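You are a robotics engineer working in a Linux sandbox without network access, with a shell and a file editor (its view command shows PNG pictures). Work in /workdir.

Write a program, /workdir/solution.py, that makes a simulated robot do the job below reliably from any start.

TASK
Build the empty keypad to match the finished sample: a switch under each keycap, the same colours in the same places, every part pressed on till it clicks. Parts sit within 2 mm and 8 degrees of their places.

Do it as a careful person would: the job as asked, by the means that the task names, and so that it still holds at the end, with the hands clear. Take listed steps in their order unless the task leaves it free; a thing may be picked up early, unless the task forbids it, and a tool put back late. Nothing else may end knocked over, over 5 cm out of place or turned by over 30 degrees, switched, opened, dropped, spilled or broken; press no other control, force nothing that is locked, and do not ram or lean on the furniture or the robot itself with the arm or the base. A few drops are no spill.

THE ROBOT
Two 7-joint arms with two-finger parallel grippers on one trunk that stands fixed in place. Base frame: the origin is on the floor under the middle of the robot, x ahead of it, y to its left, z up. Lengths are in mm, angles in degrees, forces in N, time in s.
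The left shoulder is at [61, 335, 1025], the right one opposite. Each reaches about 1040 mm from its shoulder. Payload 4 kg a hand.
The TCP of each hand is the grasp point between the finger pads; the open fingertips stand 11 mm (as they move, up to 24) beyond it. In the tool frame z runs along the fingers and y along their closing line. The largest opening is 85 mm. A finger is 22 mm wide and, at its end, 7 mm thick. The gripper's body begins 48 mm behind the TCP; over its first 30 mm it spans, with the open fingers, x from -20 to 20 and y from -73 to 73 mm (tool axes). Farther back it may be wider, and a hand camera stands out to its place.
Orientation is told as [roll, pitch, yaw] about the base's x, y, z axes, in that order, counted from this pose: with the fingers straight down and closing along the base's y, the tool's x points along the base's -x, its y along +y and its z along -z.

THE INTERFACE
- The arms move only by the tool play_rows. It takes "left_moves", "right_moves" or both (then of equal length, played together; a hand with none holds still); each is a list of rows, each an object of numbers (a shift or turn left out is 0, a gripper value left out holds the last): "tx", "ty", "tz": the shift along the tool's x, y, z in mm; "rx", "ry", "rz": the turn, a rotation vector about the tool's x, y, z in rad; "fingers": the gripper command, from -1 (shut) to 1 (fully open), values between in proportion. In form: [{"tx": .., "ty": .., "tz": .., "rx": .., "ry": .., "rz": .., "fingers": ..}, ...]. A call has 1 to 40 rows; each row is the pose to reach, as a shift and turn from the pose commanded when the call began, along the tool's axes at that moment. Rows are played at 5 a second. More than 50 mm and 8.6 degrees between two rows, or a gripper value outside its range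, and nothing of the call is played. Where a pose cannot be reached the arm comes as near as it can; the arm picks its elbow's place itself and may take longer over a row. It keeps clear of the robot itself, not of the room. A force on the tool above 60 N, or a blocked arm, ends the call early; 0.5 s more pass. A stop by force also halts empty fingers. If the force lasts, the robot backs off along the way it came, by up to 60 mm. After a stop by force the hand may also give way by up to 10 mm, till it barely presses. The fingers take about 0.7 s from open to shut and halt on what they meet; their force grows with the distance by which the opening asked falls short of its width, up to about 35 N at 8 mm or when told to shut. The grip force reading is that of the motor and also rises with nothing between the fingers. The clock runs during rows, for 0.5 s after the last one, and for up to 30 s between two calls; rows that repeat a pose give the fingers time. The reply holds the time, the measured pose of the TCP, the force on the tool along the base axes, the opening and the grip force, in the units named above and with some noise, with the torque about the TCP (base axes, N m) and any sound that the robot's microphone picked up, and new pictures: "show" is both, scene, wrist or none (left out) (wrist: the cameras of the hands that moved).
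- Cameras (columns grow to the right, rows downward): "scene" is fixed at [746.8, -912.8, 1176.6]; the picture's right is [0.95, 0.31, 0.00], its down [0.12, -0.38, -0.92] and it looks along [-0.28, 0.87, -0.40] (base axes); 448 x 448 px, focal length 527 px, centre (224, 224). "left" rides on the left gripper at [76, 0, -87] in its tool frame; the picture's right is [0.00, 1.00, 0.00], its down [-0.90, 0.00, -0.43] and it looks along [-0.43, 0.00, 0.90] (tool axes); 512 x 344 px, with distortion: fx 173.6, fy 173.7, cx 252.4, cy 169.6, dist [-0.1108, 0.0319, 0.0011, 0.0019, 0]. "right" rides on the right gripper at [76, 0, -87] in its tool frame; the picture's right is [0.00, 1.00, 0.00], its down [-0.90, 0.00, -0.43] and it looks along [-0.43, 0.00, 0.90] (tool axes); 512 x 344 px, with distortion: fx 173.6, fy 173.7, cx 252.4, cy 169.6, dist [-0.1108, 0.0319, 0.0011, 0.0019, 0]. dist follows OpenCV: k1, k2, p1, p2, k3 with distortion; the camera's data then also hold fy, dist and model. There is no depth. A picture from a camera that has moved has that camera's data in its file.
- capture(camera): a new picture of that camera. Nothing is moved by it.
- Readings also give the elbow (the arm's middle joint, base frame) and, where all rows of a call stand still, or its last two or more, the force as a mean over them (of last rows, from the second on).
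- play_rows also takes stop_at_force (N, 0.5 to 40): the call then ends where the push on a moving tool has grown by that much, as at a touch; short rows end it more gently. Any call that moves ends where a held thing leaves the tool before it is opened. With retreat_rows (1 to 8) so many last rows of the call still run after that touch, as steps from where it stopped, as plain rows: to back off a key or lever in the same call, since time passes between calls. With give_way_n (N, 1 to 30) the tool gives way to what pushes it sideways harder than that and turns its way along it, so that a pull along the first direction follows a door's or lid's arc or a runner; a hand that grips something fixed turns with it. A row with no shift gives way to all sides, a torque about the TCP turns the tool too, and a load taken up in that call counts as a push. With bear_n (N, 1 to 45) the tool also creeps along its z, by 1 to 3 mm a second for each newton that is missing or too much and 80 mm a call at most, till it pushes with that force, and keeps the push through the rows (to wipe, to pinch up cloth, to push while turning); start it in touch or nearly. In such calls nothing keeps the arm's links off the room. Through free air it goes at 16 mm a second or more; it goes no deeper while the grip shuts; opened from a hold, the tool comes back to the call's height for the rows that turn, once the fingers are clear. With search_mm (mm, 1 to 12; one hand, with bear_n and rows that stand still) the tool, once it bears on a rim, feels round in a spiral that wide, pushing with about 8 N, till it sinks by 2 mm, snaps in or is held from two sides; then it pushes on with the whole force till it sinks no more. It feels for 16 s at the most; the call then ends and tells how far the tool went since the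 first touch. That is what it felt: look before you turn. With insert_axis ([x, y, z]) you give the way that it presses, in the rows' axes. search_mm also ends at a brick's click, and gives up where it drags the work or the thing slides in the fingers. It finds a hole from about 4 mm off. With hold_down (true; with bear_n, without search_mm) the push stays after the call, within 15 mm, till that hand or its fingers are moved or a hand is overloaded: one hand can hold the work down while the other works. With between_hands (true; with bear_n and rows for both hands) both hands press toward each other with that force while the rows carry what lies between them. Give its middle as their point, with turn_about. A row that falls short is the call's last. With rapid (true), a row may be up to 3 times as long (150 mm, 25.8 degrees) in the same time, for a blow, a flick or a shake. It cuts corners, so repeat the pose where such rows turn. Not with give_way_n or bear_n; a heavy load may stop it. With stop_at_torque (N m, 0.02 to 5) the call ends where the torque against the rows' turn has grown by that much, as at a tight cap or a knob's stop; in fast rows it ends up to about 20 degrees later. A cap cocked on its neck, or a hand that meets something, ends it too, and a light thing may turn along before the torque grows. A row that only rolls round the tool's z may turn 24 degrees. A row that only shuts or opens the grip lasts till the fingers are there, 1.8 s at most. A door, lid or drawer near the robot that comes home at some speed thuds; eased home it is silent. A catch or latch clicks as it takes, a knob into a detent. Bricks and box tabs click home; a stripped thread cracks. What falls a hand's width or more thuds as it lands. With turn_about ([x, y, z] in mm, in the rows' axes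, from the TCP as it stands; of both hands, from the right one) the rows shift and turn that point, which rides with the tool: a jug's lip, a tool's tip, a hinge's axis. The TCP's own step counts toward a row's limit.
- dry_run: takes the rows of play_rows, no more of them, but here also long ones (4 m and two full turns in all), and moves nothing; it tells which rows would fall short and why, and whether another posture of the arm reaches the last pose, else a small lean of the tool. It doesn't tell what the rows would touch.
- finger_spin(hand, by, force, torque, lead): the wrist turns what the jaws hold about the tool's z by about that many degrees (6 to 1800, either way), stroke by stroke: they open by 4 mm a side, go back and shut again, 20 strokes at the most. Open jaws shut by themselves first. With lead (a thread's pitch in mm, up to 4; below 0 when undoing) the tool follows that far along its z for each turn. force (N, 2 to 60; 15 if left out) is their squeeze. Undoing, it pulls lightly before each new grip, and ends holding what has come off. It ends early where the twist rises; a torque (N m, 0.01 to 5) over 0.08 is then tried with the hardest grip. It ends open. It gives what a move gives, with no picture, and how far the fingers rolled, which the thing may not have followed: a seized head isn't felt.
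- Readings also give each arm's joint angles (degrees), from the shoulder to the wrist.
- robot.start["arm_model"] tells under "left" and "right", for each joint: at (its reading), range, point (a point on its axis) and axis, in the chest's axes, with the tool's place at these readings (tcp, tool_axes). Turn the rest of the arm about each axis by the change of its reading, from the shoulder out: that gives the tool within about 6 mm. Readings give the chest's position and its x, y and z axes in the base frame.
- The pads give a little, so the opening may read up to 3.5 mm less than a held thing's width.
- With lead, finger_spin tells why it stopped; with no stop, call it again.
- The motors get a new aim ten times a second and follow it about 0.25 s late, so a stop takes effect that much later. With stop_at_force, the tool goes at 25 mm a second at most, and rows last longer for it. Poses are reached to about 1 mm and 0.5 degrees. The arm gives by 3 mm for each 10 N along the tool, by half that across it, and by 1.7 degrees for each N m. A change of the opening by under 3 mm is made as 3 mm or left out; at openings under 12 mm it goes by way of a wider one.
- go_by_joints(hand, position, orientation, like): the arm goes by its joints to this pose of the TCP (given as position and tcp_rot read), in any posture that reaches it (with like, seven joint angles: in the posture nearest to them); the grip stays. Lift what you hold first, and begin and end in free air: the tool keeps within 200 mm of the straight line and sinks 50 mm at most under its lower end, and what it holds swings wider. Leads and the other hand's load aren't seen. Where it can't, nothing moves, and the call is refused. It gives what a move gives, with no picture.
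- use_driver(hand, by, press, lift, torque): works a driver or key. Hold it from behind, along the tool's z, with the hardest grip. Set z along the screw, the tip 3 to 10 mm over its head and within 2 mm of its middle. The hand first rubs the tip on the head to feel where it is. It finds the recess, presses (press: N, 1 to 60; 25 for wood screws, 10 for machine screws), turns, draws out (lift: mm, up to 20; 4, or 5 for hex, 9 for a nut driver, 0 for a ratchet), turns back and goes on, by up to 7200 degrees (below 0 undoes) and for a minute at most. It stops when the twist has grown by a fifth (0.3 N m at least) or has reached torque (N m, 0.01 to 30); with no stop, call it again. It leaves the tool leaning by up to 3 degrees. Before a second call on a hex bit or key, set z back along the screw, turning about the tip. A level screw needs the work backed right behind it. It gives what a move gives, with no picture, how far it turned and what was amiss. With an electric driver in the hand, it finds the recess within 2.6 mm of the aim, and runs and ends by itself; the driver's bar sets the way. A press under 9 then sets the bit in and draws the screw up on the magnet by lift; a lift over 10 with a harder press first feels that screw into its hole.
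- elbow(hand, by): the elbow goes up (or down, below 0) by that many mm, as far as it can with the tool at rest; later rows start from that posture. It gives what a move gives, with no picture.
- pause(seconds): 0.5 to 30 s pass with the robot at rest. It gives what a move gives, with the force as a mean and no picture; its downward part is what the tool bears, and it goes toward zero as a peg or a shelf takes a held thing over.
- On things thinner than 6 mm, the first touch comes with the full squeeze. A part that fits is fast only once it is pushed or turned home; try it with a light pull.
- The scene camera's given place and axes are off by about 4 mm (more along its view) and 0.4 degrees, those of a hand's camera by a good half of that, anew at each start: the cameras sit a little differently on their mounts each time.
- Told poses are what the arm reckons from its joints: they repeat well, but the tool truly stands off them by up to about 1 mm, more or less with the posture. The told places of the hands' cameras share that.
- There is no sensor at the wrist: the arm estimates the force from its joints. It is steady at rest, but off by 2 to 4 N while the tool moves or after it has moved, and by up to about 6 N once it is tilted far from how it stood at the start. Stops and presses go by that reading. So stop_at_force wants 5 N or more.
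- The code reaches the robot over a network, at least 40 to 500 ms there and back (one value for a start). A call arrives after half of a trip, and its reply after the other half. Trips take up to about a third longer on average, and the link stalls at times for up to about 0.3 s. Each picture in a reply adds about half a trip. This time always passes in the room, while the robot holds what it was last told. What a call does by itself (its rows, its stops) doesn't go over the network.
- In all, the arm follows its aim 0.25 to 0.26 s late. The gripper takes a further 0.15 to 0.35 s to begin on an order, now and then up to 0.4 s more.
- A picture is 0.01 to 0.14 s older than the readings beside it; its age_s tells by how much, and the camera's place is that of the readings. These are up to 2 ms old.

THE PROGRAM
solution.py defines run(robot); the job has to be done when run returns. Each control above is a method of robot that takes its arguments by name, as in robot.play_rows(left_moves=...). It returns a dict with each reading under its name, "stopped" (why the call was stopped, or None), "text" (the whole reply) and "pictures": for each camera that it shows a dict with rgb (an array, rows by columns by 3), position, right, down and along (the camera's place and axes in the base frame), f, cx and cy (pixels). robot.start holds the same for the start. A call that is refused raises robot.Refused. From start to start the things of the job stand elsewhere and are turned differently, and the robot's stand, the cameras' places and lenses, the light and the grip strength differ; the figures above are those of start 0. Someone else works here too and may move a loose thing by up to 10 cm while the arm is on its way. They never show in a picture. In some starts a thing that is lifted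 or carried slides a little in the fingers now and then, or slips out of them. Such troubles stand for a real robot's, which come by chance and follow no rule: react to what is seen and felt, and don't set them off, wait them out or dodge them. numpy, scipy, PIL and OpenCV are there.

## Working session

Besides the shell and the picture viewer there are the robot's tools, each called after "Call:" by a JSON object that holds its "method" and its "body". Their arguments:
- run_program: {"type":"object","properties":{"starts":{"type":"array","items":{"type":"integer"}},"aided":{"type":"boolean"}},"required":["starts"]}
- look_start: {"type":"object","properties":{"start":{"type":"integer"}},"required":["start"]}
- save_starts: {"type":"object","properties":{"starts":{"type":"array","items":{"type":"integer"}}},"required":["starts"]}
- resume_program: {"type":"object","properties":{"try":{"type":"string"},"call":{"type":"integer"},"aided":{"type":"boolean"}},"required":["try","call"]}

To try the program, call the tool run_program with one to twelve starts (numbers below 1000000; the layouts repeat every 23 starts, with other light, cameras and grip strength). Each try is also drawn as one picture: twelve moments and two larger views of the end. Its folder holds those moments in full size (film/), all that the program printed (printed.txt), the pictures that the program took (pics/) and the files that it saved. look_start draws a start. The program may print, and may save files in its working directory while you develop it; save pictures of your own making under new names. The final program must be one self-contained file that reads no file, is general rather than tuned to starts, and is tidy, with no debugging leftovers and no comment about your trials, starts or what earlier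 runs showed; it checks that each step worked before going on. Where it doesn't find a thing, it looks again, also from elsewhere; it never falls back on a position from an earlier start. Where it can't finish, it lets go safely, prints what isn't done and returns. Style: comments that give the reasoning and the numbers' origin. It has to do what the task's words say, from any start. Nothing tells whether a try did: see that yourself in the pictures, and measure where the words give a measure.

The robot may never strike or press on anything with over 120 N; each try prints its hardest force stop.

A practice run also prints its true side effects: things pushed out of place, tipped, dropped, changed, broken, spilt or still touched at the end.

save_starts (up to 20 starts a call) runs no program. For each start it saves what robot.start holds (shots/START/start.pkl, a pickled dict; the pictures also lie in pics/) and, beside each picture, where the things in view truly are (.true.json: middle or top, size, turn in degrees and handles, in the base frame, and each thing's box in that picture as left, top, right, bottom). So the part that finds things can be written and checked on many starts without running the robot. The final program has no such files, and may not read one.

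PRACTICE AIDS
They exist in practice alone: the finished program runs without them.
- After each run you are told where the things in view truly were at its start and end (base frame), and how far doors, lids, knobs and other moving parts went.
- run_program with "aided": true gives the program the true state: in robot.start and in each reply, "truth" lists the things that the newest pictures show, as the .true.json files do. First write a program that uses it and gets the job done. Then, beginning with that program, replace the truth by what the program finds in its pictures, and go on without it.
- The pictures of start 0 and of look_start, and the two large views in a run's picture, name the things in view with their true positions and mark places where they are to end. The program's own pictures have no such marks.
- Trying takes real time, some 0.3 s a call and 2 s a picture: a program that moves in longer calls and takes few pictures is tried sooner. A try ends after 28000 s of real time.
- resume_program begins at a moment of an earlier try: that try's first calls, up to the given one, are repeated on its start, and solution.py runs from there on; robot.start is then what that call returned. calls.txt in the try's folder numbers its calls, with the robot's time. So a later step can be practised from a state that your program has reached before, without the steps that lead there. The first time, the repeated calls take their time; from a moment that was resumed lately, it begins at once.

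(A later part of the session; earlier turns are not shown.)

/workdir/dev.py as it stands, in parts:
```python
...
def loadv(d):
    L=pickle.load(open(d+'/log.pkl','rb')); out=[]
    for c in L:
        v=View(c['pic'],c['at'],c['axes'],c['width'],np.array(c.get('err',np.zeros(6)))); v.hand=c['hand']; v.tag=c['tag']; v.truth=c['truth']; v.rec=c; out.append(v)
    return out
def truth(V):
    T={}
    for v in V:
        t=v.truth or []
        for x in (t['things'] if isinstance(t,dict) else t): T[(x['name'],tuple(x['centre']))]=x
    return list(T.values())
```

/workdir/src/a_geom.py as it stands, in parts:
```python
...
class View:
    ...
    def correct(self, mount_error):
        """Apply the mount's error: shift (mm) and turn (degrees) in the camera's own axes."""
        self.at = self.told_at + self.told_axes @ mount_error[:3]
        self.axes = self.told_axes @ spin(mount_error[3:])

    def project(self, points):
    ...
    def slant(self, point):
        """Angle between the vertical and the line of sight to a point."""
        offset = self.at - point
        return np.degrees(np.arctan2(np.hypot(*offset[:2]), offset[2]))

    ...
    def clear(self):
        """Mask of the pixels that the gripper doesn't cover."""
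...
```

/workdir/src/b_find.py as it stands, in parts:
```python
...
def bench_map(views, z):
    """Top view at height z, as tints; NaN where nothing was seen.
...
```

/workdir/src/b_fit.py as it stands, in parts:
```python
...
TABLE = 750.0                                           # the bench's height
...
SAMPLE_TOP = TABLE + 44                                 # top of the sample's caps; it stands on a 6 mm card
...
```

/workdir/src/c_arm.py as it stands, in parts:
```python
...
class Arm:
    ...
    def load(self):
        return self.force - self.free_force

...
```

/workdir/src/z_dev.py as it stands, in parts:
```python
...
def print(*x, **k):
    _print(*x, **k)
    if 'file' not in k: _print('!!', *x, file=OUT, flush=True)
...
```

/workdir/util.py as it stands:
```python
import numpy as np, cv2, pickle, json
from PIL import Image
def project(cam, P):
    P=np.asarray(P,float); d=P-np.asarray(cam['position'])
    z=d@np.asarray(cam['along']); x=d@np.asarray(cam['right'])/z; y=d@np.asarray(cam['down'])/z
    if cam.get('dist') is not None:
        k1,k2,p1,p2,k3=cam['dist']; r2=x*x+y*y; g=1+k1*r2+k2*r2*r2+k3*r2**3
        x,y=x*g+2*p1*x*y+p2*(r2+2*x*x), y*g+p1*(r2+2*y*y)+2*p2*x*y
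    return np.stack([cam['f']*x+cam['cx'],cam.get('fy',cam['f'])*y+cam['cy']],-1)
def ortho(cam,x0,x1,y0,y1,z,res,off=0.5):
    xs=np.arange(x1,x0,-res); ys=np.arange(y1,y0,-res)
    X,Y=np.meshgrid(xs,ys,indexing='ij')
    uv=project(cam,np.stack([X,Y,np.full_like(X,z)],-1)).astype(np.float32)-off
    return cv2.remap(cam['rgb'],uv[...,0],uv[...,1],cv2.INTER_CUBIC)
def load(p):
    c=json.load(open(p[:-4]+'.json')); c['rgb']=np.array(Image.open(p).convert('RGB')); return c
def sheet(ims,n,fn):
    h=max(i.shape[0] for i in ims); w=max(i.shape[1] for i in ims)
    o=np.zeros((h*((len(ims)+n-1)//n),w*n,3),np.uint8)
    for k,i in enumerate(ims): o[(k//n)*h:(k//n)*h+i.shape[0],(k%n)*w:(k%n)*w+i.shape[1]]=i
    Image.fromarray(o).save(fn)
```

```bash
cd /workdir; cat src/d_job.py; cat src/z_dev.py; cat mk.sh; cat dev.py
```

```text
# ---------------------------------------------------------------------------- the job

# With the fingers straight down the keypad is out of reach. At this lean it isn't, the fingers
# pass on both sides of a row of keys, and the camera looks straight down on the nib.
LEAN = 45
ROUNDS = 12

# Per kind, in mm: its width as the fingers read it and the nib's height over its foot; over the plate:
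# the foot's height on first touch when the aim is off, the height under which it has entered,
# and the height of the face that is pressed.
WIDTH = {"switch": 15.4, "cap": 17.6, "knob": 20.8}
GRIP = {"switch": 6.5, "cap": 2.2, "knob": 5.0}
RIM = {"switch": 0.0, "cap": 10.5, "knob": 15.0}
ENTERED = {"switch": -3.2, "cap": 8.9, "knob": 8.0}
FACE = {"switch": 7.0, "cap": 18.0, "knob": 19.0}

# Offsets of the aim for one try after another; the lead-ins catch a part from about 1 mm off.
NUDGES = [(0, 0), (0, 0), (0.8, 0), (-0.8, 0), (0, 0.8), (0, -0.8)]


def nib_for(foot, kind, azimuth, lean):
    """Where the nib goes to grip a part; the more upright the fingers, the farther behind its middle."""
    return foot + GRIP[kind] * UP - 11 * (1 - lean / LEAN) * heading(azimuth)


def gripper_points(width):
    """Points all over the gripper, from the nib, in the tool frame."""
    blocks = gripper_blocks(width)
    share = np.linspace(0, 1, 3)[:, None, None, None]
    faces = np.concatenate(blocks[:, ::2] + share * (blocks[:, 1::2] - blocks[:, ::2]))
    edges = np.concatenate(faces[:, ::2] + share * (faces[:, 1::2] - faces[:, ::2]))
    return (edges[:, 0] + np.linspace(0, 1, 7)[:, None, None] * (edges[:, 1] - edges[:, 0])).reshape(-1, 3) - NIB


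class Job:
    def __init__(self, robot):
        self.robot = robot
        self.arms = [Arm(robot, "left"), Arm(robot, "right")]
        self.sample = self.pad = self.wanted = None
        self.parts = []
        self.built = [None] * len(PLACES)       # the last part that clicked in at each place
        self.held = None                        # (arm, part) while a part is in a hand
        self.failed_grips = []                  # (hand, foot, azimuth, lean)
        self.misses = [0] * len(PLACES)
        self.refused = []                       # (place, tint): went on there, but wouldn't click

    # ------------------------------------------------------------------------ looking

    def use(self, arm):
        for other in self.arms:
            if other is not arm:
                other.rest()

    def survey(self, attempt):
        """Picture the whole bench, each time from slightly other places, and find all things anew."""
        dx, dy, z = [(0, 0, 85), (-25, 55, 100), (15, -45, 75)][attempt % 3]
        views = {}
        for arm in self.arms:
            self.use(arm)
            views[arm.hand] = []
            for x, y in ((510, 400), (510, 230), (510, 60), (665, 60), (665, 230), (665, 400)):
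                arm.travel([x + dx, (y + dy) * arm.side], 0, 15, width=85, z=TABLE + z)
                views[arm.hand].append(arm.look())
        all_views = sum(views.values(), [])
        poses = find_keypads(all_views, None if self.pad is None else [self.sample, self.pad])
        if poses is None:
            raise Setback("the two keypads are not to be seen")
        if self.pad is None:
            self.calibrate(views, poses[1])
            self.sample = find_keypads(all_views, [poses[0], self.pad])[0]
            colours = bench_map(all_views, SAMPLE_TOP)
            self.wanted = [tint_at(colours, place) for place in on_pad(self.sample, PLACES)]
        else:
            self.sample, self.pad = poses
        self.parts = find_parts(all_views, self.sample, self.pad)

    def calibrate(self, views, pad):
        """Add views of the empty keypad from other sides, which tell a camera's error from its place."""
        more = {hand: list(own) for hand, own in views.items()}
        for arm in self.arms[::-1]:
            self.use(arm)
            for azimuth, lean in ((arm.side * 45, 30), (0, 45), (-arm.side * 90, 45)):
                nib = np.r_[pad[:2], TABLE + 75] - 60 * heading(azimuth)
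                for step in range(40):
                    if arm.reaches(nib, azimuth, lean):
                        arm.travel(nib, azimuth, lean, z=nib[2])
                        more[arm.hand].append(arm.look())
                        break
                    nib[:2] += 0.02 * (arm.shoulder - nib)[:2]
        found = calibrate(more, pad)
        if found is None:
            raise Setback("the empty keypad's sockets are not seen well enough")
        self.pad = found[0]
        for arm in self.arms:
            arm.mount_error = found[1][arm.hand]

    # ------------------------------------------------------------------------ planning

    def open_places(self, kind):
        places = range(len(KEYS), len(PLACES)) if kind == "knob" else range(len(KEYS))
        return [k for k in places if self.built[k] == ("switch" if kind == "cap" else None)]

    def pairs(self, kind):
        """Which loose part may go to which open place."""
        parts, places = [part for part in self.parts if part.kind == kind], self.open_places(kind)
        if kind == "switch" or not parts or not places:
            return [(part, place) for part in parts for place in places]
        gaps = np.array([[tint_gap(part.tint, self.wanted[place]) + part.misfit / 4
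                          + sum(k == place and tint_gap(part.tint, tint) < 0.1 for k, tint in self.refused) / 5
                          for place in places] for part in parts])
        # Matching all at once settles near colours such as orange and red.
        return [(parts[i], places[j]) for i, j in zip(*linear_sum_assignment(np.minimum(gaps, 0.8)))
                if gaps[i, j] < 0.8]

    def clearance(self, nib, azimuth, lean, width, part):
        """The gripper's least distance from the keypads and the parts other than this one."""
        points = nib + gripper_points(width) @ leaning(azimuth, lean).T
        boxes = [(PLATE, self.pad, PLATE_Z), (FITTINGS, self.pad, PLATE_Z + 20), (CARD, self.sample, TABLE + 7),
                 (PLATE, self.sample, PLATE_Z + 7), (FITTINGS, self.sample, SAMPLE_TOP + 4)]
        boxes += [(np.array([[-10, -10], [10, 10]]), np.r_[other.foot[:2], other.yaw], TABLE + 18)
                  for other in self.parts if other is not part and np.linalg.norm(other.foot - nib) < 80]
        gap = min(np.maximum(beyond(box, pose, points[:, :2]), points[:, 2] - top).min() for box, pose, top in boxes)
        # Other people's things stand at the back of the bench, so the hand keeps to the front.
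        return gap, max(0, points[:, 0].max() - self.pad[0] - 80)

    def grips(self, part, arms, leans, foot=None, yaw=None):
        """Ways to have the fingers round a part, the best first: (cost, arm, azimuth, lean, opening)."""
        foot, yaw = (part.foot, part.yaw) if foot is None else (foot, yaw)
        ways = []
        for azimuth in wrap(yaw + np.arange(0, 360, 15 if part.kind == "knob" else 90)):
            for lean in leans:
                nib = nib_for(foot, part.kind, azimuth, lean)
                able = [arm for arm in arms
                        if arm.reaches(nib, azimuth, lean) and arm.reaches(np.r_[nib[:2], TRAVEL_Z], azimuth, lean)]
                for opening in WIDTH[part.kind] + np.array([12, 6]) if able else ():
                    gap, intrusion = self.clearance(nib, azimuth, lean, opening, part)
                    if gap > 2.5:
                        break
                for arm in able:
                    failures = sum(hand == arm.hand and np.linalg.norm(at - foot) < 10
                                   and abs(turned - azimuth) + abs(leant - lean) < 10
                                   for hand, at, turned, leant in self.failed_grips)
                    cost = (100 * max(0, 2.5 - gap) + 2 * max(0, 8 - gap) + 10 * intrusion + 60 * failures
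                            + abs(azimuth + 50 * arm.side) / 10)
                    ways.append((cost, arm, azimuth, lean, opening))
        return sorted(ways, key=lambda way: way[0])

    def approach(self, arm, place):
        """The azimuth, along the rows, from which this arm reaches a place; None if it doesn't."""
        site = on_pad(self.pad, PLACES[place])
        return next((azimuth for azimuth in wrap(self.pad[2] - arm.side * np.array([90, -90]))
                     if all(arm.reaches(site + z * UP, azimuth, LEAN) for z in (0, 45))), None)

    def free_spots(self, near, room, but=None):
        """Bare places on the front of the bench, the nearest first."""
        grid = MAP_GRID[::8, ::8].reshape(-1, 2)
        free = (grid[:, 0] > 545) & (grid[:, 0] < self.pad[0] + 40) & (np.abs(grid[:, 1]) < 330)
        free &= (beyond(PLATE, self.pad, grid) > room - 10) & (beyond(CARD, self.sample, grid) > room - 10)
        for part in self.parts:
            free &= (np.linalg.norm(grid - part.foot[:2], axis=1) > room) | (part is but)
        return [np.r_[spot, TABLE] for spot in sorted(grid[free], key=lambda spot: np.linalg.norm(spot - near[:2]))]

    def next_step(self):
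        """Fit one part, or bring one within reach. Knobs go on before the caps hide the switches,
        which are the best landmarks."""
        pairs = next(filter(None, map(self.pairs, ("switch", "knob", "cap"))), None)
        if pairs is None:
            raise Setback("the parts still needed are not to be seen")
        ways = {part: self.grips(part, self.arms, [LEAN]) for part in {part for part, place in pairs}}
        able = {place: [arm for arm in self.arms if self.approach(arm, place) is not None] for part, place in pairs}
        # Places that only one arm reaches get the first choice of parts; changing arms takes time.
        direct = [(way[0] + 30 * way[1].resting + 50 * len(able[place]) + part.misfit * 50 + place, part, place, way)
                  for part, place in pairs for way in ways[part] if way[1] in able[place] and way[0] < 50]
        if direct:
            part, place, way = min(direct, key=lambda choice: choice[0])[1:]
            if self.pick(part, way):
                self.install(place)
            return
        relays = [(way, part, place) for part, place in pairs if able[place]
                  for way in self.grips(part, self.arms, [LEAN, 30, 15, 0])[:1]]
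        if not relays:
            raise Setback("the parts or places left are out of reach")
        way, part, place = min(relays, key=lambda choice: choice[0][0])
        if self.pick(part, way):
            self.put_down(able[place])

    # ------------------------------------------------------------------------ handling

    def pick(self, part, way):
        """Look at the part from close by and lift it. False if it is not what it seemed."""
        arm, azimuth, lean = way[1:4]
        self.use(arm)
        self.failed_grips.append((arm.hand, part.foot, azimuth, lean))     # struck off again when it works
        arm.travel(nib_for(part.foot, part.kind, azimuth, lean), azimuth, lean, width=45)
        seen = identify([arm.look()], part.foot)
        if seen is None:
            raise Setback(f"a {part.kind} is no longer where it was")
        self.parts[self.parts.index(part)] = seen
        if seen.kind != part.kind or (seen.kind == "cap" and tint_gap(seen.tint, part.tint) > 0.35):
            return False
        seen.tint = part.tint                   # the median over several views is the truer one
        ways = self.grips(seen, [arm], [lean])
        if not ways:
            return False
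        azimuth, lean, opening = min(ways, key=lambda way: abs(way[2] - azimuth))[2:]
        nib = nib_for(seen.foot, seen.kind, azimuth, lean)
        arm.move(nib + 22 * UP, azimuth, width=opening, step=15)
        arm.move(nib, step=5, stop_at_force=8)
        arm.fingers(0)
        if abs(arm.width - WIDTH[seen.kind]) > 1.3:
            raise Setback(f"the fingers shut to {arm.width:.1f} mm on a {seen.kind}")
        self.parts.remove(seen)
        self.held, self.hang = (arm, seen), arm.nib[2] - TABLE      # hang: from the nib down to the foot
        self.failed_grips.pop()
        arm.rise()
        return True

    def check_grip(self):
        arm, part = self.held
        if arm.width < WIDTH[part.kind] - 4:
            self.held = None
            raise Setback(f"the {part.kind} slipped out")

    def put_down(self, takers):
        """Stand the held part on a bare spot where one of these arms can take it."""
        arm, part = self.held
        between = (arm.nib + np.r_[self.pad[0] - 120, self.pad[1], TABLE]) / 2
        for spot in self.free_spots(between, 45):
            mine, theirs = (self.grips(part, arms, [lean], spot, 0.0)
                            for arms, lean in (([arm], arm.lean), (takers, LEAN)))
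            if mine and theirs and max(mine[0][0], theirs[0][0]) < 20:
                break
        else:
            raise Setback("there is no room to put a part down")
        azimuth, lean, opening = mine[0][2:]
        nib = nib_for(spot, part.kind, azimuth, lean)
        arm.travel(nib, azimuth, lean)
        arm.move(nib + 12 * UP, step=15)
        arm.touch_down(20)
        self.check_grip()
        arm.fingers(opening)
        self.held = None
        self.parts.append(Part(part.kind, spot, 0.0, part.tint))
        arm.rise()

    def sight_held(self, place):
        """From the nib to the held part's foot, seen against bare wood with the hand turned as it will fit it."""
        arm, part = self.held
        site, azimuth = on_pad(self.pad, PLACES[place]), self.approach(arm, place)
        spot = next(spot for spot in self.free_spots(site, 36) if arm.reaches(np.r_[spot[:2], TRAVEL_Z], azimuth, LEAN))
        arm.travel(spot, azimuth, LEAN)
        view = arm.look()
        self.check_grip()
        foot, misfit = fit_held(view, part.kind, arm.nib - self.hang * UP, turn(azimuth))
        return foot - arm.nib

    def sight_place(self, arm, place):
        """Where a place is now: the keypad is loose. The picture is taken from just behind it,
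        so that it shares the errors of the camera and the arm with that of the held part."""
        for behind in (26, 60):
            azimuth, site = self.approach(arm, place), on_pad(self.pad, PLACES[place])
            arm.travel(site - behind * heading(azimuth), azimuth, LEAN)
            pose, agreed, others = locate_pad(arm.look(), self.pad, self.built, near=site)
            if len(agreed) >= 2 and others <= len(agreed) / 3:
                self.pad = pose
                return on_pad(pose, PLACES[place])
        raise Setback("the keypad is not where it was")

    def install(self, place):
        arm, part = self.held
        kind, clicks = part.kind, arm.clicks
        to_foot = self.sight_held(place)
        site = self.sight_place(arm, place)
        over = site + [*NUDGES[self.misses[place] % len(NUDGES)], RIM[kind] + 4] - to_foot
        arm.move([*over[:2], arm.nib[2]], self.approach(arm, place))
        arm.move(over, step=10)
        arm.settle(over)
        arm.touch_down(RIM[kind] - SEAT[kind] + 12)
        self.check_grip()

        def foot():
            return arm.nib[2] - self.hang - PLATE_Z

        for force in (5, 8, 8, 11, 14):         # a light push and a wiggle ease it down the lead-in
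            if foot() > SEAT[kind] + 2.3 - (kind == "cap") and arm.clicks == clicks:
                arm.bear(force, wiggle=1.5)
        entered = foot() < ENTERED[kind]
        for force in (14, 20, 26):
            if entered and foot() > SEAT[kind] - 1.5 and arm.clicks == clicks:     # lower: it slides in the grip
                arm.bear(force)
        arm.unload()
        if not entered and arm.clicks == clicks:
            # It missed, or has shifted in the fingers; a new grip sets both right.
            self.misses[place] += 1
            self.put_down([arm])
            return
        arm.fingers(WIDTH[kind] + 7)
        self.held = None
        if arm.clicks == clicks:
            self.press_home(arm, site + FACE[kind] * UP)
        if arm.clicks == clicks:
            self.refused.append((place, part.tint))
            self.take_off(arm, part, site)
            raise Setback(f"a {kind} went on but would not click")
        self.built[place] = kind
        arm.rise()

    def press_home(self, arm, face):
        """Press from above: the grip passes on only 15 to 25 N, and a click may take 45."""
        clicks = arm.clicks
        arm.move([*arm.nib[:2], face[2] + 12], step=8)
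        arm.fingers(7)                          # the fingertips straddle a switch's stem
        arm.move(face + 8 * UP)
        arm.touch_down(14)
        for force in (18, 28, 36, 44, 51, 51):
            if arm.clicks == clicks:
                arm.bear(force)
        arm.unload()

    def take_off(self, arm, part, site):
        nib = site + (SEAT[part.kind] + GRIP[part.kind] + 1) * UP
        arm.move([*site[:2], PLATE_Z + 28], step=8)
        arm.fingers(WIDTH[part.kind] + 8)
        arm.move(nib, step=5, stop_at_force=8)
        arm.fingers(0)
        self.held, self.hang = (arm, part), GRIP[part.kind]
        self.check_grip()

    def recover(self):
        """After a setback: nothing in the hands, and both clear of the bench."""
        if self.held:
            arm, part = self.held
            if arm.width > WIDTH[part.kind] - 4:
                self.put_down(self.arms)
            self.held = None
        for arm in self.arms:
            if arm.nib[2] < TRAVEL_Z - 3 and arm.width > 5:
                arm.fingers(arm.width + 4)
            arm.rise()

    def missing(self):
        return [f"{kind} {place + 1}" for kind in ("switch", "cap", "knob") for place in self.open_places(kind)]

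    def build(self):
        for arm in self.arms:
            arm.take_posture()
        for attempt in range(ROUNDS):
            try:
                self.recover()
                self.survey(attempt)
                for step in range(60):
                    if not self.missing():
                        return
                    self.next_step()
            except (Setback, self.robot.Refused) as setback:
                print("Setback:", setback)


def run(robot):
    job = Job(robot)
    job.build()
    job.recover()
    for arm in job.arms:
        arm.rest()
    print("Not done: " + ", ".join(job.missing()) if job.missing() else "Done: every part clicked into its place.")


# ---- development only
import pickle, traceback, time as _time
np.set_printoptions(suppress=True, linewidth=220, precision=2)
LOG = []; OUT = open('exp.txt', 'w'); CALLS = [0]
def P(*x): print(*x, file=OUT, flush=True)
_print = print
def print(*x, **k):
    _print(*x, **k)
    if 'file' not in k: _print('!!', *x, file=OUT, flush=True)
def hook(cls, name, before=None, after=None):
    f = getattr(cls, name) if cls else globals()[name]
    def g(*a, **k):
        if before: before(*a, **k)
        r = f(*a, **k)
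        if after: after(r, *a, **k)
        return r
    if cls: setattr(cls, name, g)
    else: globals()[name] = g
def _noted(r, a, reply):
    a.reply = reply; CALLS[0] += 1
    h = [l for l in reply['text'].splitlines() if l.startswith('heard') or (l.startswith('stopped') and 'as much as was asked' not in l)]
    if h: P('      [call %d t=%.0f]' % (CALLS[0]-2, reply['time_s']), h, a.nib, a.width)
hook(Arm, 'note', after=_noted)
def _looked(v, a):
    import sys
    r = a.reply; tag = sys._getframe(2).f_code.co_name
    LOG.append(dict(pic=r['pictures'][a.hand], width=a.width, hand=a.hand, tag=tag, truth=r.get('truth'), at=a.at, axes=a.axes, err=a.mount_error, built=list(JOB[0].built), pad=JOB[0].pad, call=CALLS[0]-2, held=JOB[0].held and JOB[0].held[1].kind, hang=getattr(JOB[0], 'hang', 0)))
hook(Arm, 'look', after=_looked)
JOB = [None]; SITE = [np.zeros(3)]
hook(Job, 'build', before=lambda j: JOB.__setitem__(0, j))
def _surveyed(r, j, n):
    P('survey', n, 'pad', j.pad, 'sample', j.sample, 'err', [a.mount_error for a in j.arms], 'call', CALLS[0]-2)
    for k in ('switch', 'cap', 'knob'): P('  ', k, ' '.join('(%.0f,%.0f %s%.2f)' % (*p.foot[:2], getattr(p, 'posture', '')[:1], p.misfit) for p in j.parts if p.kind == k))
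hook(Job, 'survey', after=_surveyed)
hook(Job, 'pick', before=lambda j, p, w: P('pick', p.kind, p.foot[:2], '%.0f' % p.yaw, w[1].hand, 'cost %.0f az %.0f lean %.0f open %.0f' % (w[0], *w[2:5]), 'call', CALLS[0]-2, 'pic', len(LOG)),
     after=lambda r, j, p, w: P('   picked', r, j.held and (j.held[1].foot-p.foot)[:2], j.held and '%.2f' % j.held[1].misfit, 'w', w[1].width, 'hang %.1f' % getattr(j, 'hang', 0)))
hook(Job, 'put_down', after=lambda r, j, *a, **k: P('   put down', j.parts[-1].foot))
hook(None, 'fit_held', after=lambda r, v, kind, foot, *a, **k: P('   held', (r[0]-foot), *['%.2f' % x for x in r[1:]]))
def _sited(r, j, a, place): SITE[0] = r; P('   place', place, 'pad', j.pad, LAST[0])
LAST = [None]
hook(None, 'locate_pad', after=lambda r, *a, **k: LAST.__setitem__(0, (len(r[1]), r[2], '%.2f' % max([s.misfit for s in r[1].values()] + [0]))))
hook(Job, 'sight_place', after=_sited)
OFF = [np.zeros(3)]
hook(Job, 'sight_held', after=lambda r, *a, **k: OFF.__setitem__(0, r))
def _st(a): return '%s F%s' % (np.round(a.nib + (OFF[0] if JOB[0].held else 0) - SITE[0], 1), np.round(a.load(), 0))
hook(Arm, 'touch_down', after=lambda r, a, d: P('    touch', _st(a)))
hook(Arm, 'bear', after=lambda r, a, f, **k: P('     bear', f, _st(a)))
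ROUNDS = 5
TIMES = {'look': [0, 0], 'move': [0, 0], 'sim': [0, 0]}
_play = Arm.play
def _timed(self, rows, **o):
    t = _time.time(); r = _play(self, rows, **o); e = TIMES['look' if 'show' in o else 'move']; e[0] += 1; e[1] += _time.time() - t
    return r
Arm.play = _timed
T0 = _time.time()
hook(Job, 'next_step', before=lambda j: P('  time wall %.0f cpu %.0f sim %.0f' % (_time.time()-T0, _time.process_time(), max(a.reply['time_s'] for a in j.arms)), [(k, v[0], round(v[1])) for k, v in TIMES.items()]))
_run = run
def run(robot):
    try: _run(robot)
    except Exception: P(traceback.format_exc()); raise
    finally:
        for c in LOG: c['pic'] = {k: v for k, v in c['pic'].items()}
        pickle.dump(LOG, open('log.pkl', 'wb'))
cd /workdir
if [ "$1" = final ]; then cat src/a_geom.py src/b_fit.py src/b_find.py src/c_arm.py src/d_job.py > solution.py
else cat src/a_geom.py src/b_fit.py src/b_find.py src/c_arm.py src/d_job.py src/z_dev.py $1 > solution.py; fi
python3 -m py_compile solution.py
import pickle, time, glob, sys, os, json
for f in ('a_geom','b_fit','b_find'): exec(open(f'/workdir/src/{f}.py').read())
from util import sheet
np.set_printoptions(suppress=True, linewidth=200, precision=2)
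def loadv(d):
    L=pickle.load(open(d+'/log.pkl','rb')); out=[]
    for c in L:
        v=View(c['pic'],c['at'],c['axes'],c['width'],np.array(c.get('err',np.zeros(6)))); v.hand=c['hand']; v.tag=c['tag']; v.truth=c['truth']; v.rec=c; out.append(v)
    return out
def truth(V):
    T={}
    for v in V:
        t=v.truth or []
        for x in (t['things'] if isinstance(t,dict) else t): T[(x['name'],tuple(x['centre']))]=x
    return list(T.values())
```

```bash
cd /workdir; sed -n 150,400p runs/014_start1/exp.txt; ls runs/014_start1 runs/014_start1/film; cat runs/014_start1/printed.txt | head -30
```

```text
   held [ 0.19 -0.26  0.  ] 0.08
   place 1 pad [699.7  -42.41  -0.88] (3, 0, '0.06')
    touch [ 0.1 -0.   6.6] F[1. 0. 0.]
     bear 14 [ 0.1 -0.   6.6] F[-1. -1. 13.]
     bear 20 [0.2 0.2 6.4] F[-1. -1. 20.]
     bear 26 [ 0.2 -0.   6.3] F[-1. -1. 25.]
     bear 0 [ 0.1 -0.1  6.4] F[2. 1. 2.]
    touch [ 0.3  0.1 18.3] F[-1.  0.  1.]
     bear 18 [ 0.   0.2 18. ] F[-2.  0. 15.]
     bear 28 [ 0.1  0.3 17.9] F[-2. -1. 27.]
     bear 36 [ 0.1  0.2 17.8] F[-2. -1. 36.]
     bear 44 [ 0.   0.2 17.7] F[-3. -1. 44.]
     bear 51 [-0.2  0.1 17.6] F[-2. -0. 51.]
     bear 51 [-1.2  0.7 17.6] F[-3. -1. 50.]
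     bear 0 [-1.9  0.2 18.2] F[2. 2. 5.]
      [call 409 t=786] ['stopped in row 3 (right hand): the held thing left the tool; the commanded pose is now the measured one'] [676.6   -4.14 786.55] 2.9
     bear 0 [-2.7  0.5 18.6] F[0. 1. 1.]
!! Setback: a cap went on but would not click
    touch [-67.   44.9 -15.6] F[ 0. -1.  1.]
   put down [612.  40. 750.]
survey 4 pad [699.   -42.5   -0.88] sample [ 730.5 -272.     6. ] err [array([0.82, 1.53, 0.  , 0.09, 0.06, 0.02]), array([-1.01,  2.08,  1.01, -0.11,  0.42, -0.45])] call 447
   switch 
   cap (535,-381 0.06) (611,41 0.08) (579,-117 0.08) (611,-44 0.07) (611,-298 0.07) (743,77 0.07) (634,-173 0.16) (570,-286 0.14) (571,19 0.40) (723,568 0.44) (852,187 0.42) (774,588 0.47)
   knob (662,-124 0.48)
  time wall 1682 cpu 171 sim 856 [('look', 98, 187), ('move', 338, 1244), ('sim', 0, 0)]
pick knob [ 662.17 -124.09] -25 right cost 764 az 50 lean 45 open 27 call 447 pic 98
!! Setback: a knob is no longer where it was
!! Not done: switch 8, cap 1, cap 2, cap 3, cap 4, cap 5, cap 6, cap 7, knob 9
runs/014_start1:
calls.txt
exp.txt
film
film.png
log.pkl
pics
printed.txt
solution.py

runs/014_start1/film:
00_0s.png
01_24s.png
02_73s.png
03_102s.png
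04_161s.png
05_200s.png
06_277s.png
07_344s.png
08_431s.png
09_569s.png
10_785s.png
11_895s.png
Setback: the left hand didn't get to [624. -80. 812.]: stopped in row 5 (left hand): the held thing left the tool; the commanded pose is now the measured one
Setback: the right hand didn't get to [586. -74. 755.]: stopped in row 6 (right hand): the force on the tool changed by as much as was asked; the commanded pose now lies on the row's line, as far along as the tool got
Setback: a cap went on but would not click
Setback: a cap went on but would not click
Setback: a knob is no longer where it was
Not done: switch 8, cap 1, cap 2, cap 3, cap 4, cap 5, cap 6, cap 7, knob 9
```

View /workdir/runs/014_start1/film.png

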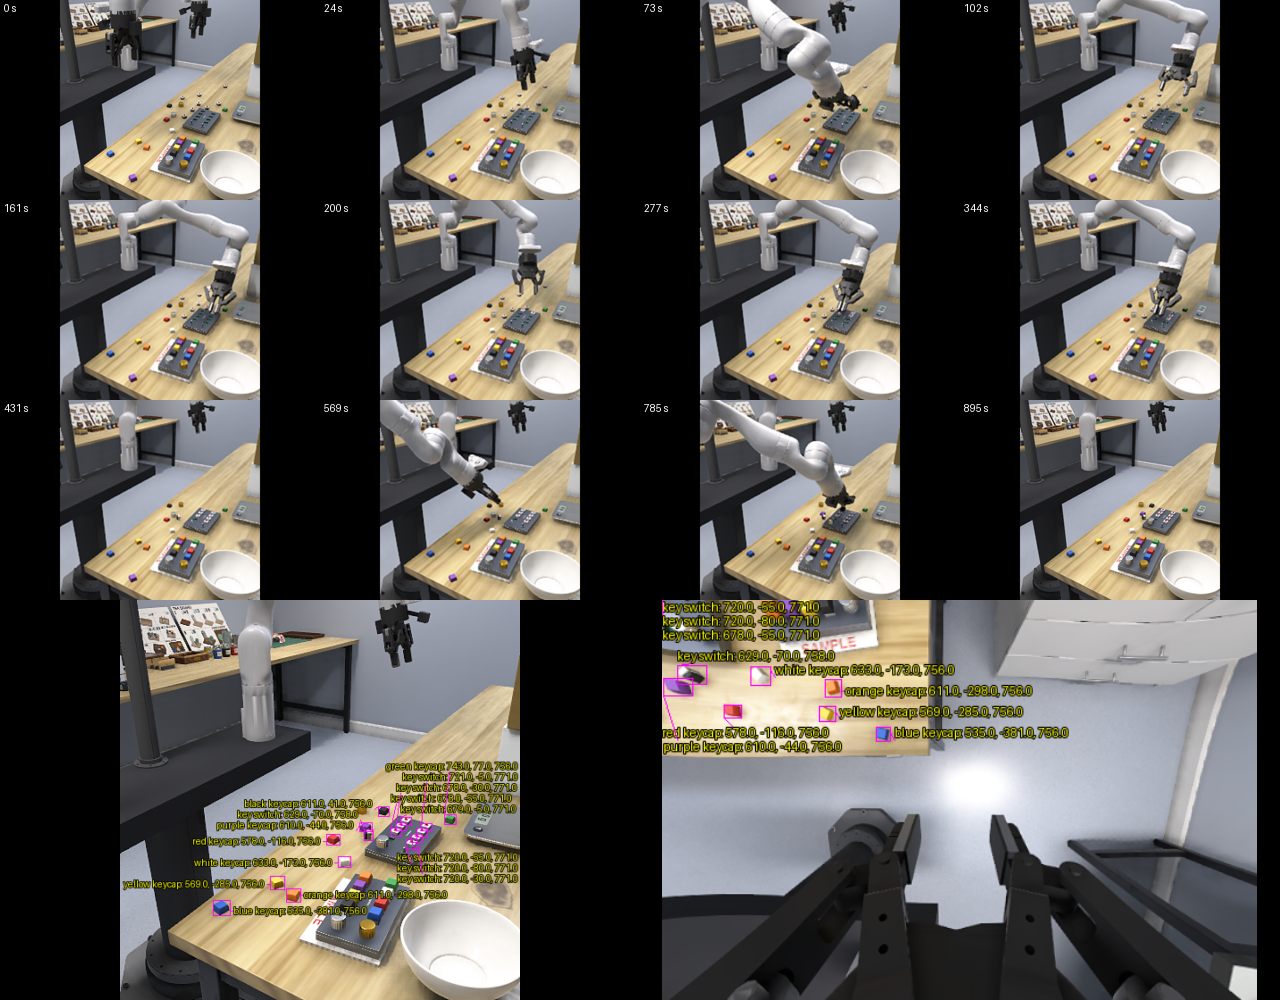

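```bash
cd /workdir; export OMP_NUM_THREADS=1; cat > t_a.py <<'E'
from dev import *
V=loadv('runs/014_start1')
print([(i,v.tag) for i,v in enumerate(V) if v.tag in('survey','calibrate')][:40])
for x in truth(V[:18]):
    if 'switch' not in x['name']: print(x['name'],x['centre'],x.get('size'),x.get('turn'), x.get('yaw'))
print(V[0].truth[0])
err={v.hand:v.rec['err'] for v in V[20:]}
for v in V: v.correct(err[v.hand])
def show(m): return np.nan_to_num(np.clip((np.exp(m)*[200,165,115]),0,255)).astype(np.uint8)
ims=[]
for vs in (V[:12],V[40:52]):
  for z in (SAMPLE_TOP,TABLE+11):
    m=show(bench_map(vs,z))[40:300,80:560][::-1,::-1]
    ims.append(cv2.resize(m,None,fx=1.5,fy=1.5))
cv2.imwrite('v/a.png',np.vstack([np.hstack(ims[:2]),np.hstack(ims[2:])])[...,::-1])
E
python3 t_a.py
```

```text
[(0, 'survey'), (1, 'survey'), (2, 'survey'), (3, 'survey'), (4, 'survey'), (5, 'survey'), (6, 'survey'), (7, 'survey'), (8, 'survey'), (9, 'survey'), (10, 'survey'), (11, 'survey'), (12, 'calibrate'), (13, 'calibrate'), (14, 'calibrate'), (15, 'calibrate'), (16, 'calibrate'), (17, 'calibrate'), (40, 'survey'), (41, 'survey'), (42, 'survey'), (43, 'survey'), (44, 'survey'), (45, 'survey'), (46, 'survey'), (47, 'survey'), (48, 'survey'), (49, 'survey'), (50, 'survey'), (51, 'survey'), (53, 'survey'), (54, 'survey'), (55, 'survey'), (56, 'survey'), (57, 'survey'), (58, 'survey'), (59, 'survey'), (60, 'survey'), (61, 'survey'), (62, 'survey')]
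green keycap [743.0, 77.0, 756.0] [18.0, 18.0, 12.0] None 88.0
white keycap [633.0, -173.0, 756.0] [18.0, 18.0, 12.0] None -48.0
red keycap [578.0, -116.0, 756.0] [18.0, 18.0, 12.0] None 174.0
blue keycap [535.0, -381.0, 756.0] [18.0, 18.0, 12.0] None -104.0
orange keycap [611.0, -298.0, 756.0] [18.0, 18.0, 12.0] None -167.0
purple keycap [653.0, -425.0, 756.0] [18.0, 18.0, 12.0] None -31.0
yellow keycap [569.0, -285.0, 756.0] [18.0, 18.0, 12.0] None -29.0
black keycap [531.0, -10.0, 756.0] [18.0, 18.0, 12.0] None -87.0
{'name': 'key switch', 'centre': [597.0, 156.0, 758.0], 'size': [15.0, 15.0, 16.0], 'yaw': -122.0, 'tilt': 0, 'foot_top_z': [750.0, 765.0]}
```

View /workdir/v/a.png

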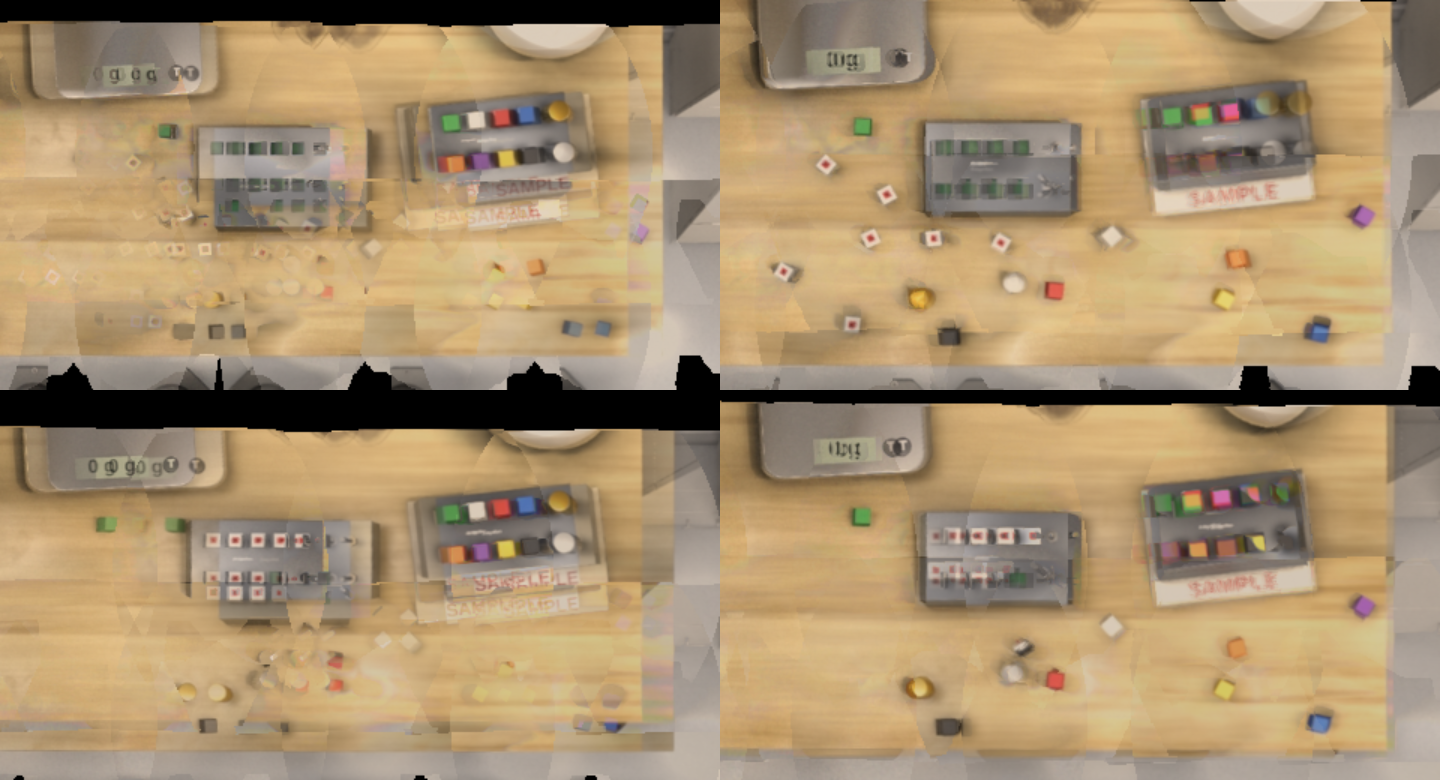

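```bash
cd /workdir; export OMP_NUM_THREADS=1; cat > t_a.py <<'E'
from dev import *
V=loadv('runs/014_start1')
for x in truth(V[40:]):
    if 'switch' in x['name'] and x['centre'][2]<765: print(x)
ims=[]
for tgt in ([629,-70,757],[572,19,757]):
  vs=sorted(V[40:],key=lambda v:v.slant(np.array(tgt))+0*np.linalg.norm(v.at-tgt))
  k=0
  for v in vs:
    u=v.project(np.array(tgt,float)).round().astype(int)
    if not(30<u[0]<480 and 30<u[1]<270) or not v.clear()[u[1],u[0]]: continue
    ims.append(cv2.resize(v.rgb[u[1]-25:u[1]+25,u[0]-25:u[0]+25].astype(np.uint8),None,fx=4,fy=4,interpolation=cv2.INTER_CUBIC)); k+=1
    if k==7: break
cv2.imwrite('v/a.png',np.vstack([np.hstack(ims[:7]),np.hstack(ims[7:])])[...,::-1])
E
python3 t_a.py
```

```text
{'name': 'key switch', 'centre': [613.0, -83.0, 758.0], 'size': [15.0, 15.0, 16.0], 'yaw': -55.0, 'tilt': 90, 'foot_top_z': [750.0, 765.0]}
{'name': 'key switch', 'centre': [616.0, -81.0, 758.0], 'size': [15.0, 15.0, 16.0], 'yaw': -54.0, 'tilt': 90, 'foot_top_z': [750.0, 765.0]}
{'name': 'key switch', 'centre': [629.0, -70.0, 758.0], 'size': [15.0, 15.0, 16.0], 'yaw': -50.0, 'tilt': 90, 'foot_top_z': [750.0, 765.0]}
```

View /workdir/v/a.png

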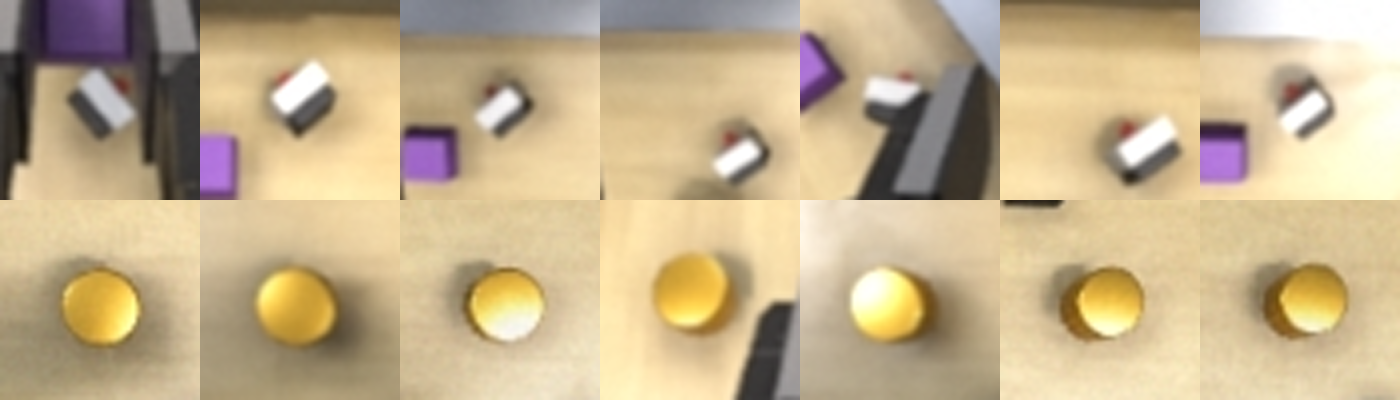

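```bash
cd /workdir; export OMP_NUM_THREADS=1; cp -r src src_v1; grep -h -A3 "^survey" runs/014_start[234]/exp.txt | cut -c1-260; grep -h "left the tool\|!!" runs/014_start[234]/exp.txt | cut -c1-220; cat > t_a.py <<'E'
import pickle,numpy as np
s=pickle.load(open('shots/0/start.pkl','rb'))
m=s['arm_model']['left']
print(m['range']); j=np.array(m['point']); print(np.array(s['chest position'])+[*j[0,:2],j[1,2]], np.linalg.norm(j[5]-m['tcp']))
E
python3 t_a.py; ls shots
```

```text
survey 0 pad [750.07 -93.56  -0.1 ] sample [ 774. -374.  -12.] err [array([ 1.64,  2.25, -1.61, -0.12,  0.11,  0.22]), array([-2.52,  2.52, -0.21,  0.4 ,  0.3 ,  0.  ])] call 42
   switch (595,178 0.11) (630,-56 0.10) (737,200 0.13) (614,47 0.13) (781,77 0.10) (785,260 0.09) (589,-67 0.11) (741,150 0.12)
   cap (660,-117 0.06) (784,-271 0.07) (590,-300 0.04) (596,-254 0.06) (592,-130 0.05) (682,2 0.07) (780,16 0.07) (568,-459 0.23)
   knob (640,170 0.26) (622,128 0.17)
--
survey 1 pad [750.   -96.5   -0.45] sample [ 774. -374.  -15.] err [array([ 1.64,  2.25, -1.61, -0.12,  0.11,  0.22]), array([-2.52,  2.52, -0.21,  0.4 ,  0.3 ,  0.  ])] call 220
   switch (715,245 0.10)
   cap (660,-117 0.06) (590,-300 0.05) (597,-255 0.06) (784,-270 0.07) (592,-130 0.06) (682,1 0.08) (780,16 0.06) (568,-459 0.21)
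   knob (641,170 0.16) (623,129 0.17)
--
survey 0 pad [749.76   6.44  -0.09] sample [ 738. -230.    6.] err [array([-1.19,  3.21,  5.4 ,  0.6 , -0.21, -0.11]), array([-0.77,  3.62, -1.75,  0.62, -0.06, -0.32])] call 42
   switch (724,196 0.14) (640,159 0.15) (625,221 0.13) (642,289 0.14) (691,147 0.17) (795,147 0.11) (651,324 0.13) (732,394 0.15)
   cap (664,-121 0.07) (632,-267 0.07) (667,-9 0.07) (609,-191 0.09) (581,-259 0.09) (582,-125 0.10) (738,-124 0.07) (644,59 0.11) (748,482 0.45)
   knob (651,105 0.17) (824,626 0.42) (664,197 0.21) (715,-77 0.48)
--
survey 1 pad [750.     7.    -0.23] sample [ 736.5 -230.     6. ] err [array([-1.19,  3.21,  5.4 ,  0.6 , -0.21, -0.11]), array([-0.77,  3.62, -1.75,  0.62, -0.06, -0.32])] call 124
   switch (691,147 0.17) (640,159 0.13) (642,289 0.13) (651,325 0.15) (732,394 0.16) (805,199 0.08)
   cap (582,-125 0.08) (633,-266 0.07) (582,-259 0.07) (664,-121 0.05) (667,-8 0.08) (610,-190 0.11) (739,-124 0.10) (644,59 0.14)
   knob (651,105 0.29) (664,198 0.20)
--
survey 0 pad [699.46 105.46  -0.16] sample [ 727.5 -110.     0. ] err [array([-1.26,  0.46,  3.88,  0.4 ,  0.01,  0.41]), array([-1.34, -0.78, -3.75, -0.1 , -0.14,  0.29])] call 42
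   switch (662,469 0.11) (674,275 0.11) (568,194 0.14) (638,295 0.11) (563,254 0.10) (652,230 0.13) (556,321 0.13) (717,338 0.16)
   cap (625,-51 0.07) (561,-151 0.10) (595,-204 0.08) (533,-25 0.09) (609,98 0.06) (620,34 0.04) (582,-263 0.08) (685,-266 0.10)
   knob (733,240 0.26) (568,132 0.24)
!! Setback: a switch is no longer where it was
!! Done: every part clicked into its place.
!! Setback: the fingers shut to 0.0 mm on a switch
!! Done: every part clicked into its place.
!! Done: every part clicked into its place.
[[-175.0, 175.0], [-126.0, 126.0], [-175.0, 175.0], [2.0, 145.0], [-175.0, 175.0], [-117.0, 117.0], [-175.0, 175.0]]
[  60.   330.  1024.7] 309.50105007899407
0
1
10
11
2
3
4
5
6
7
8
9
```

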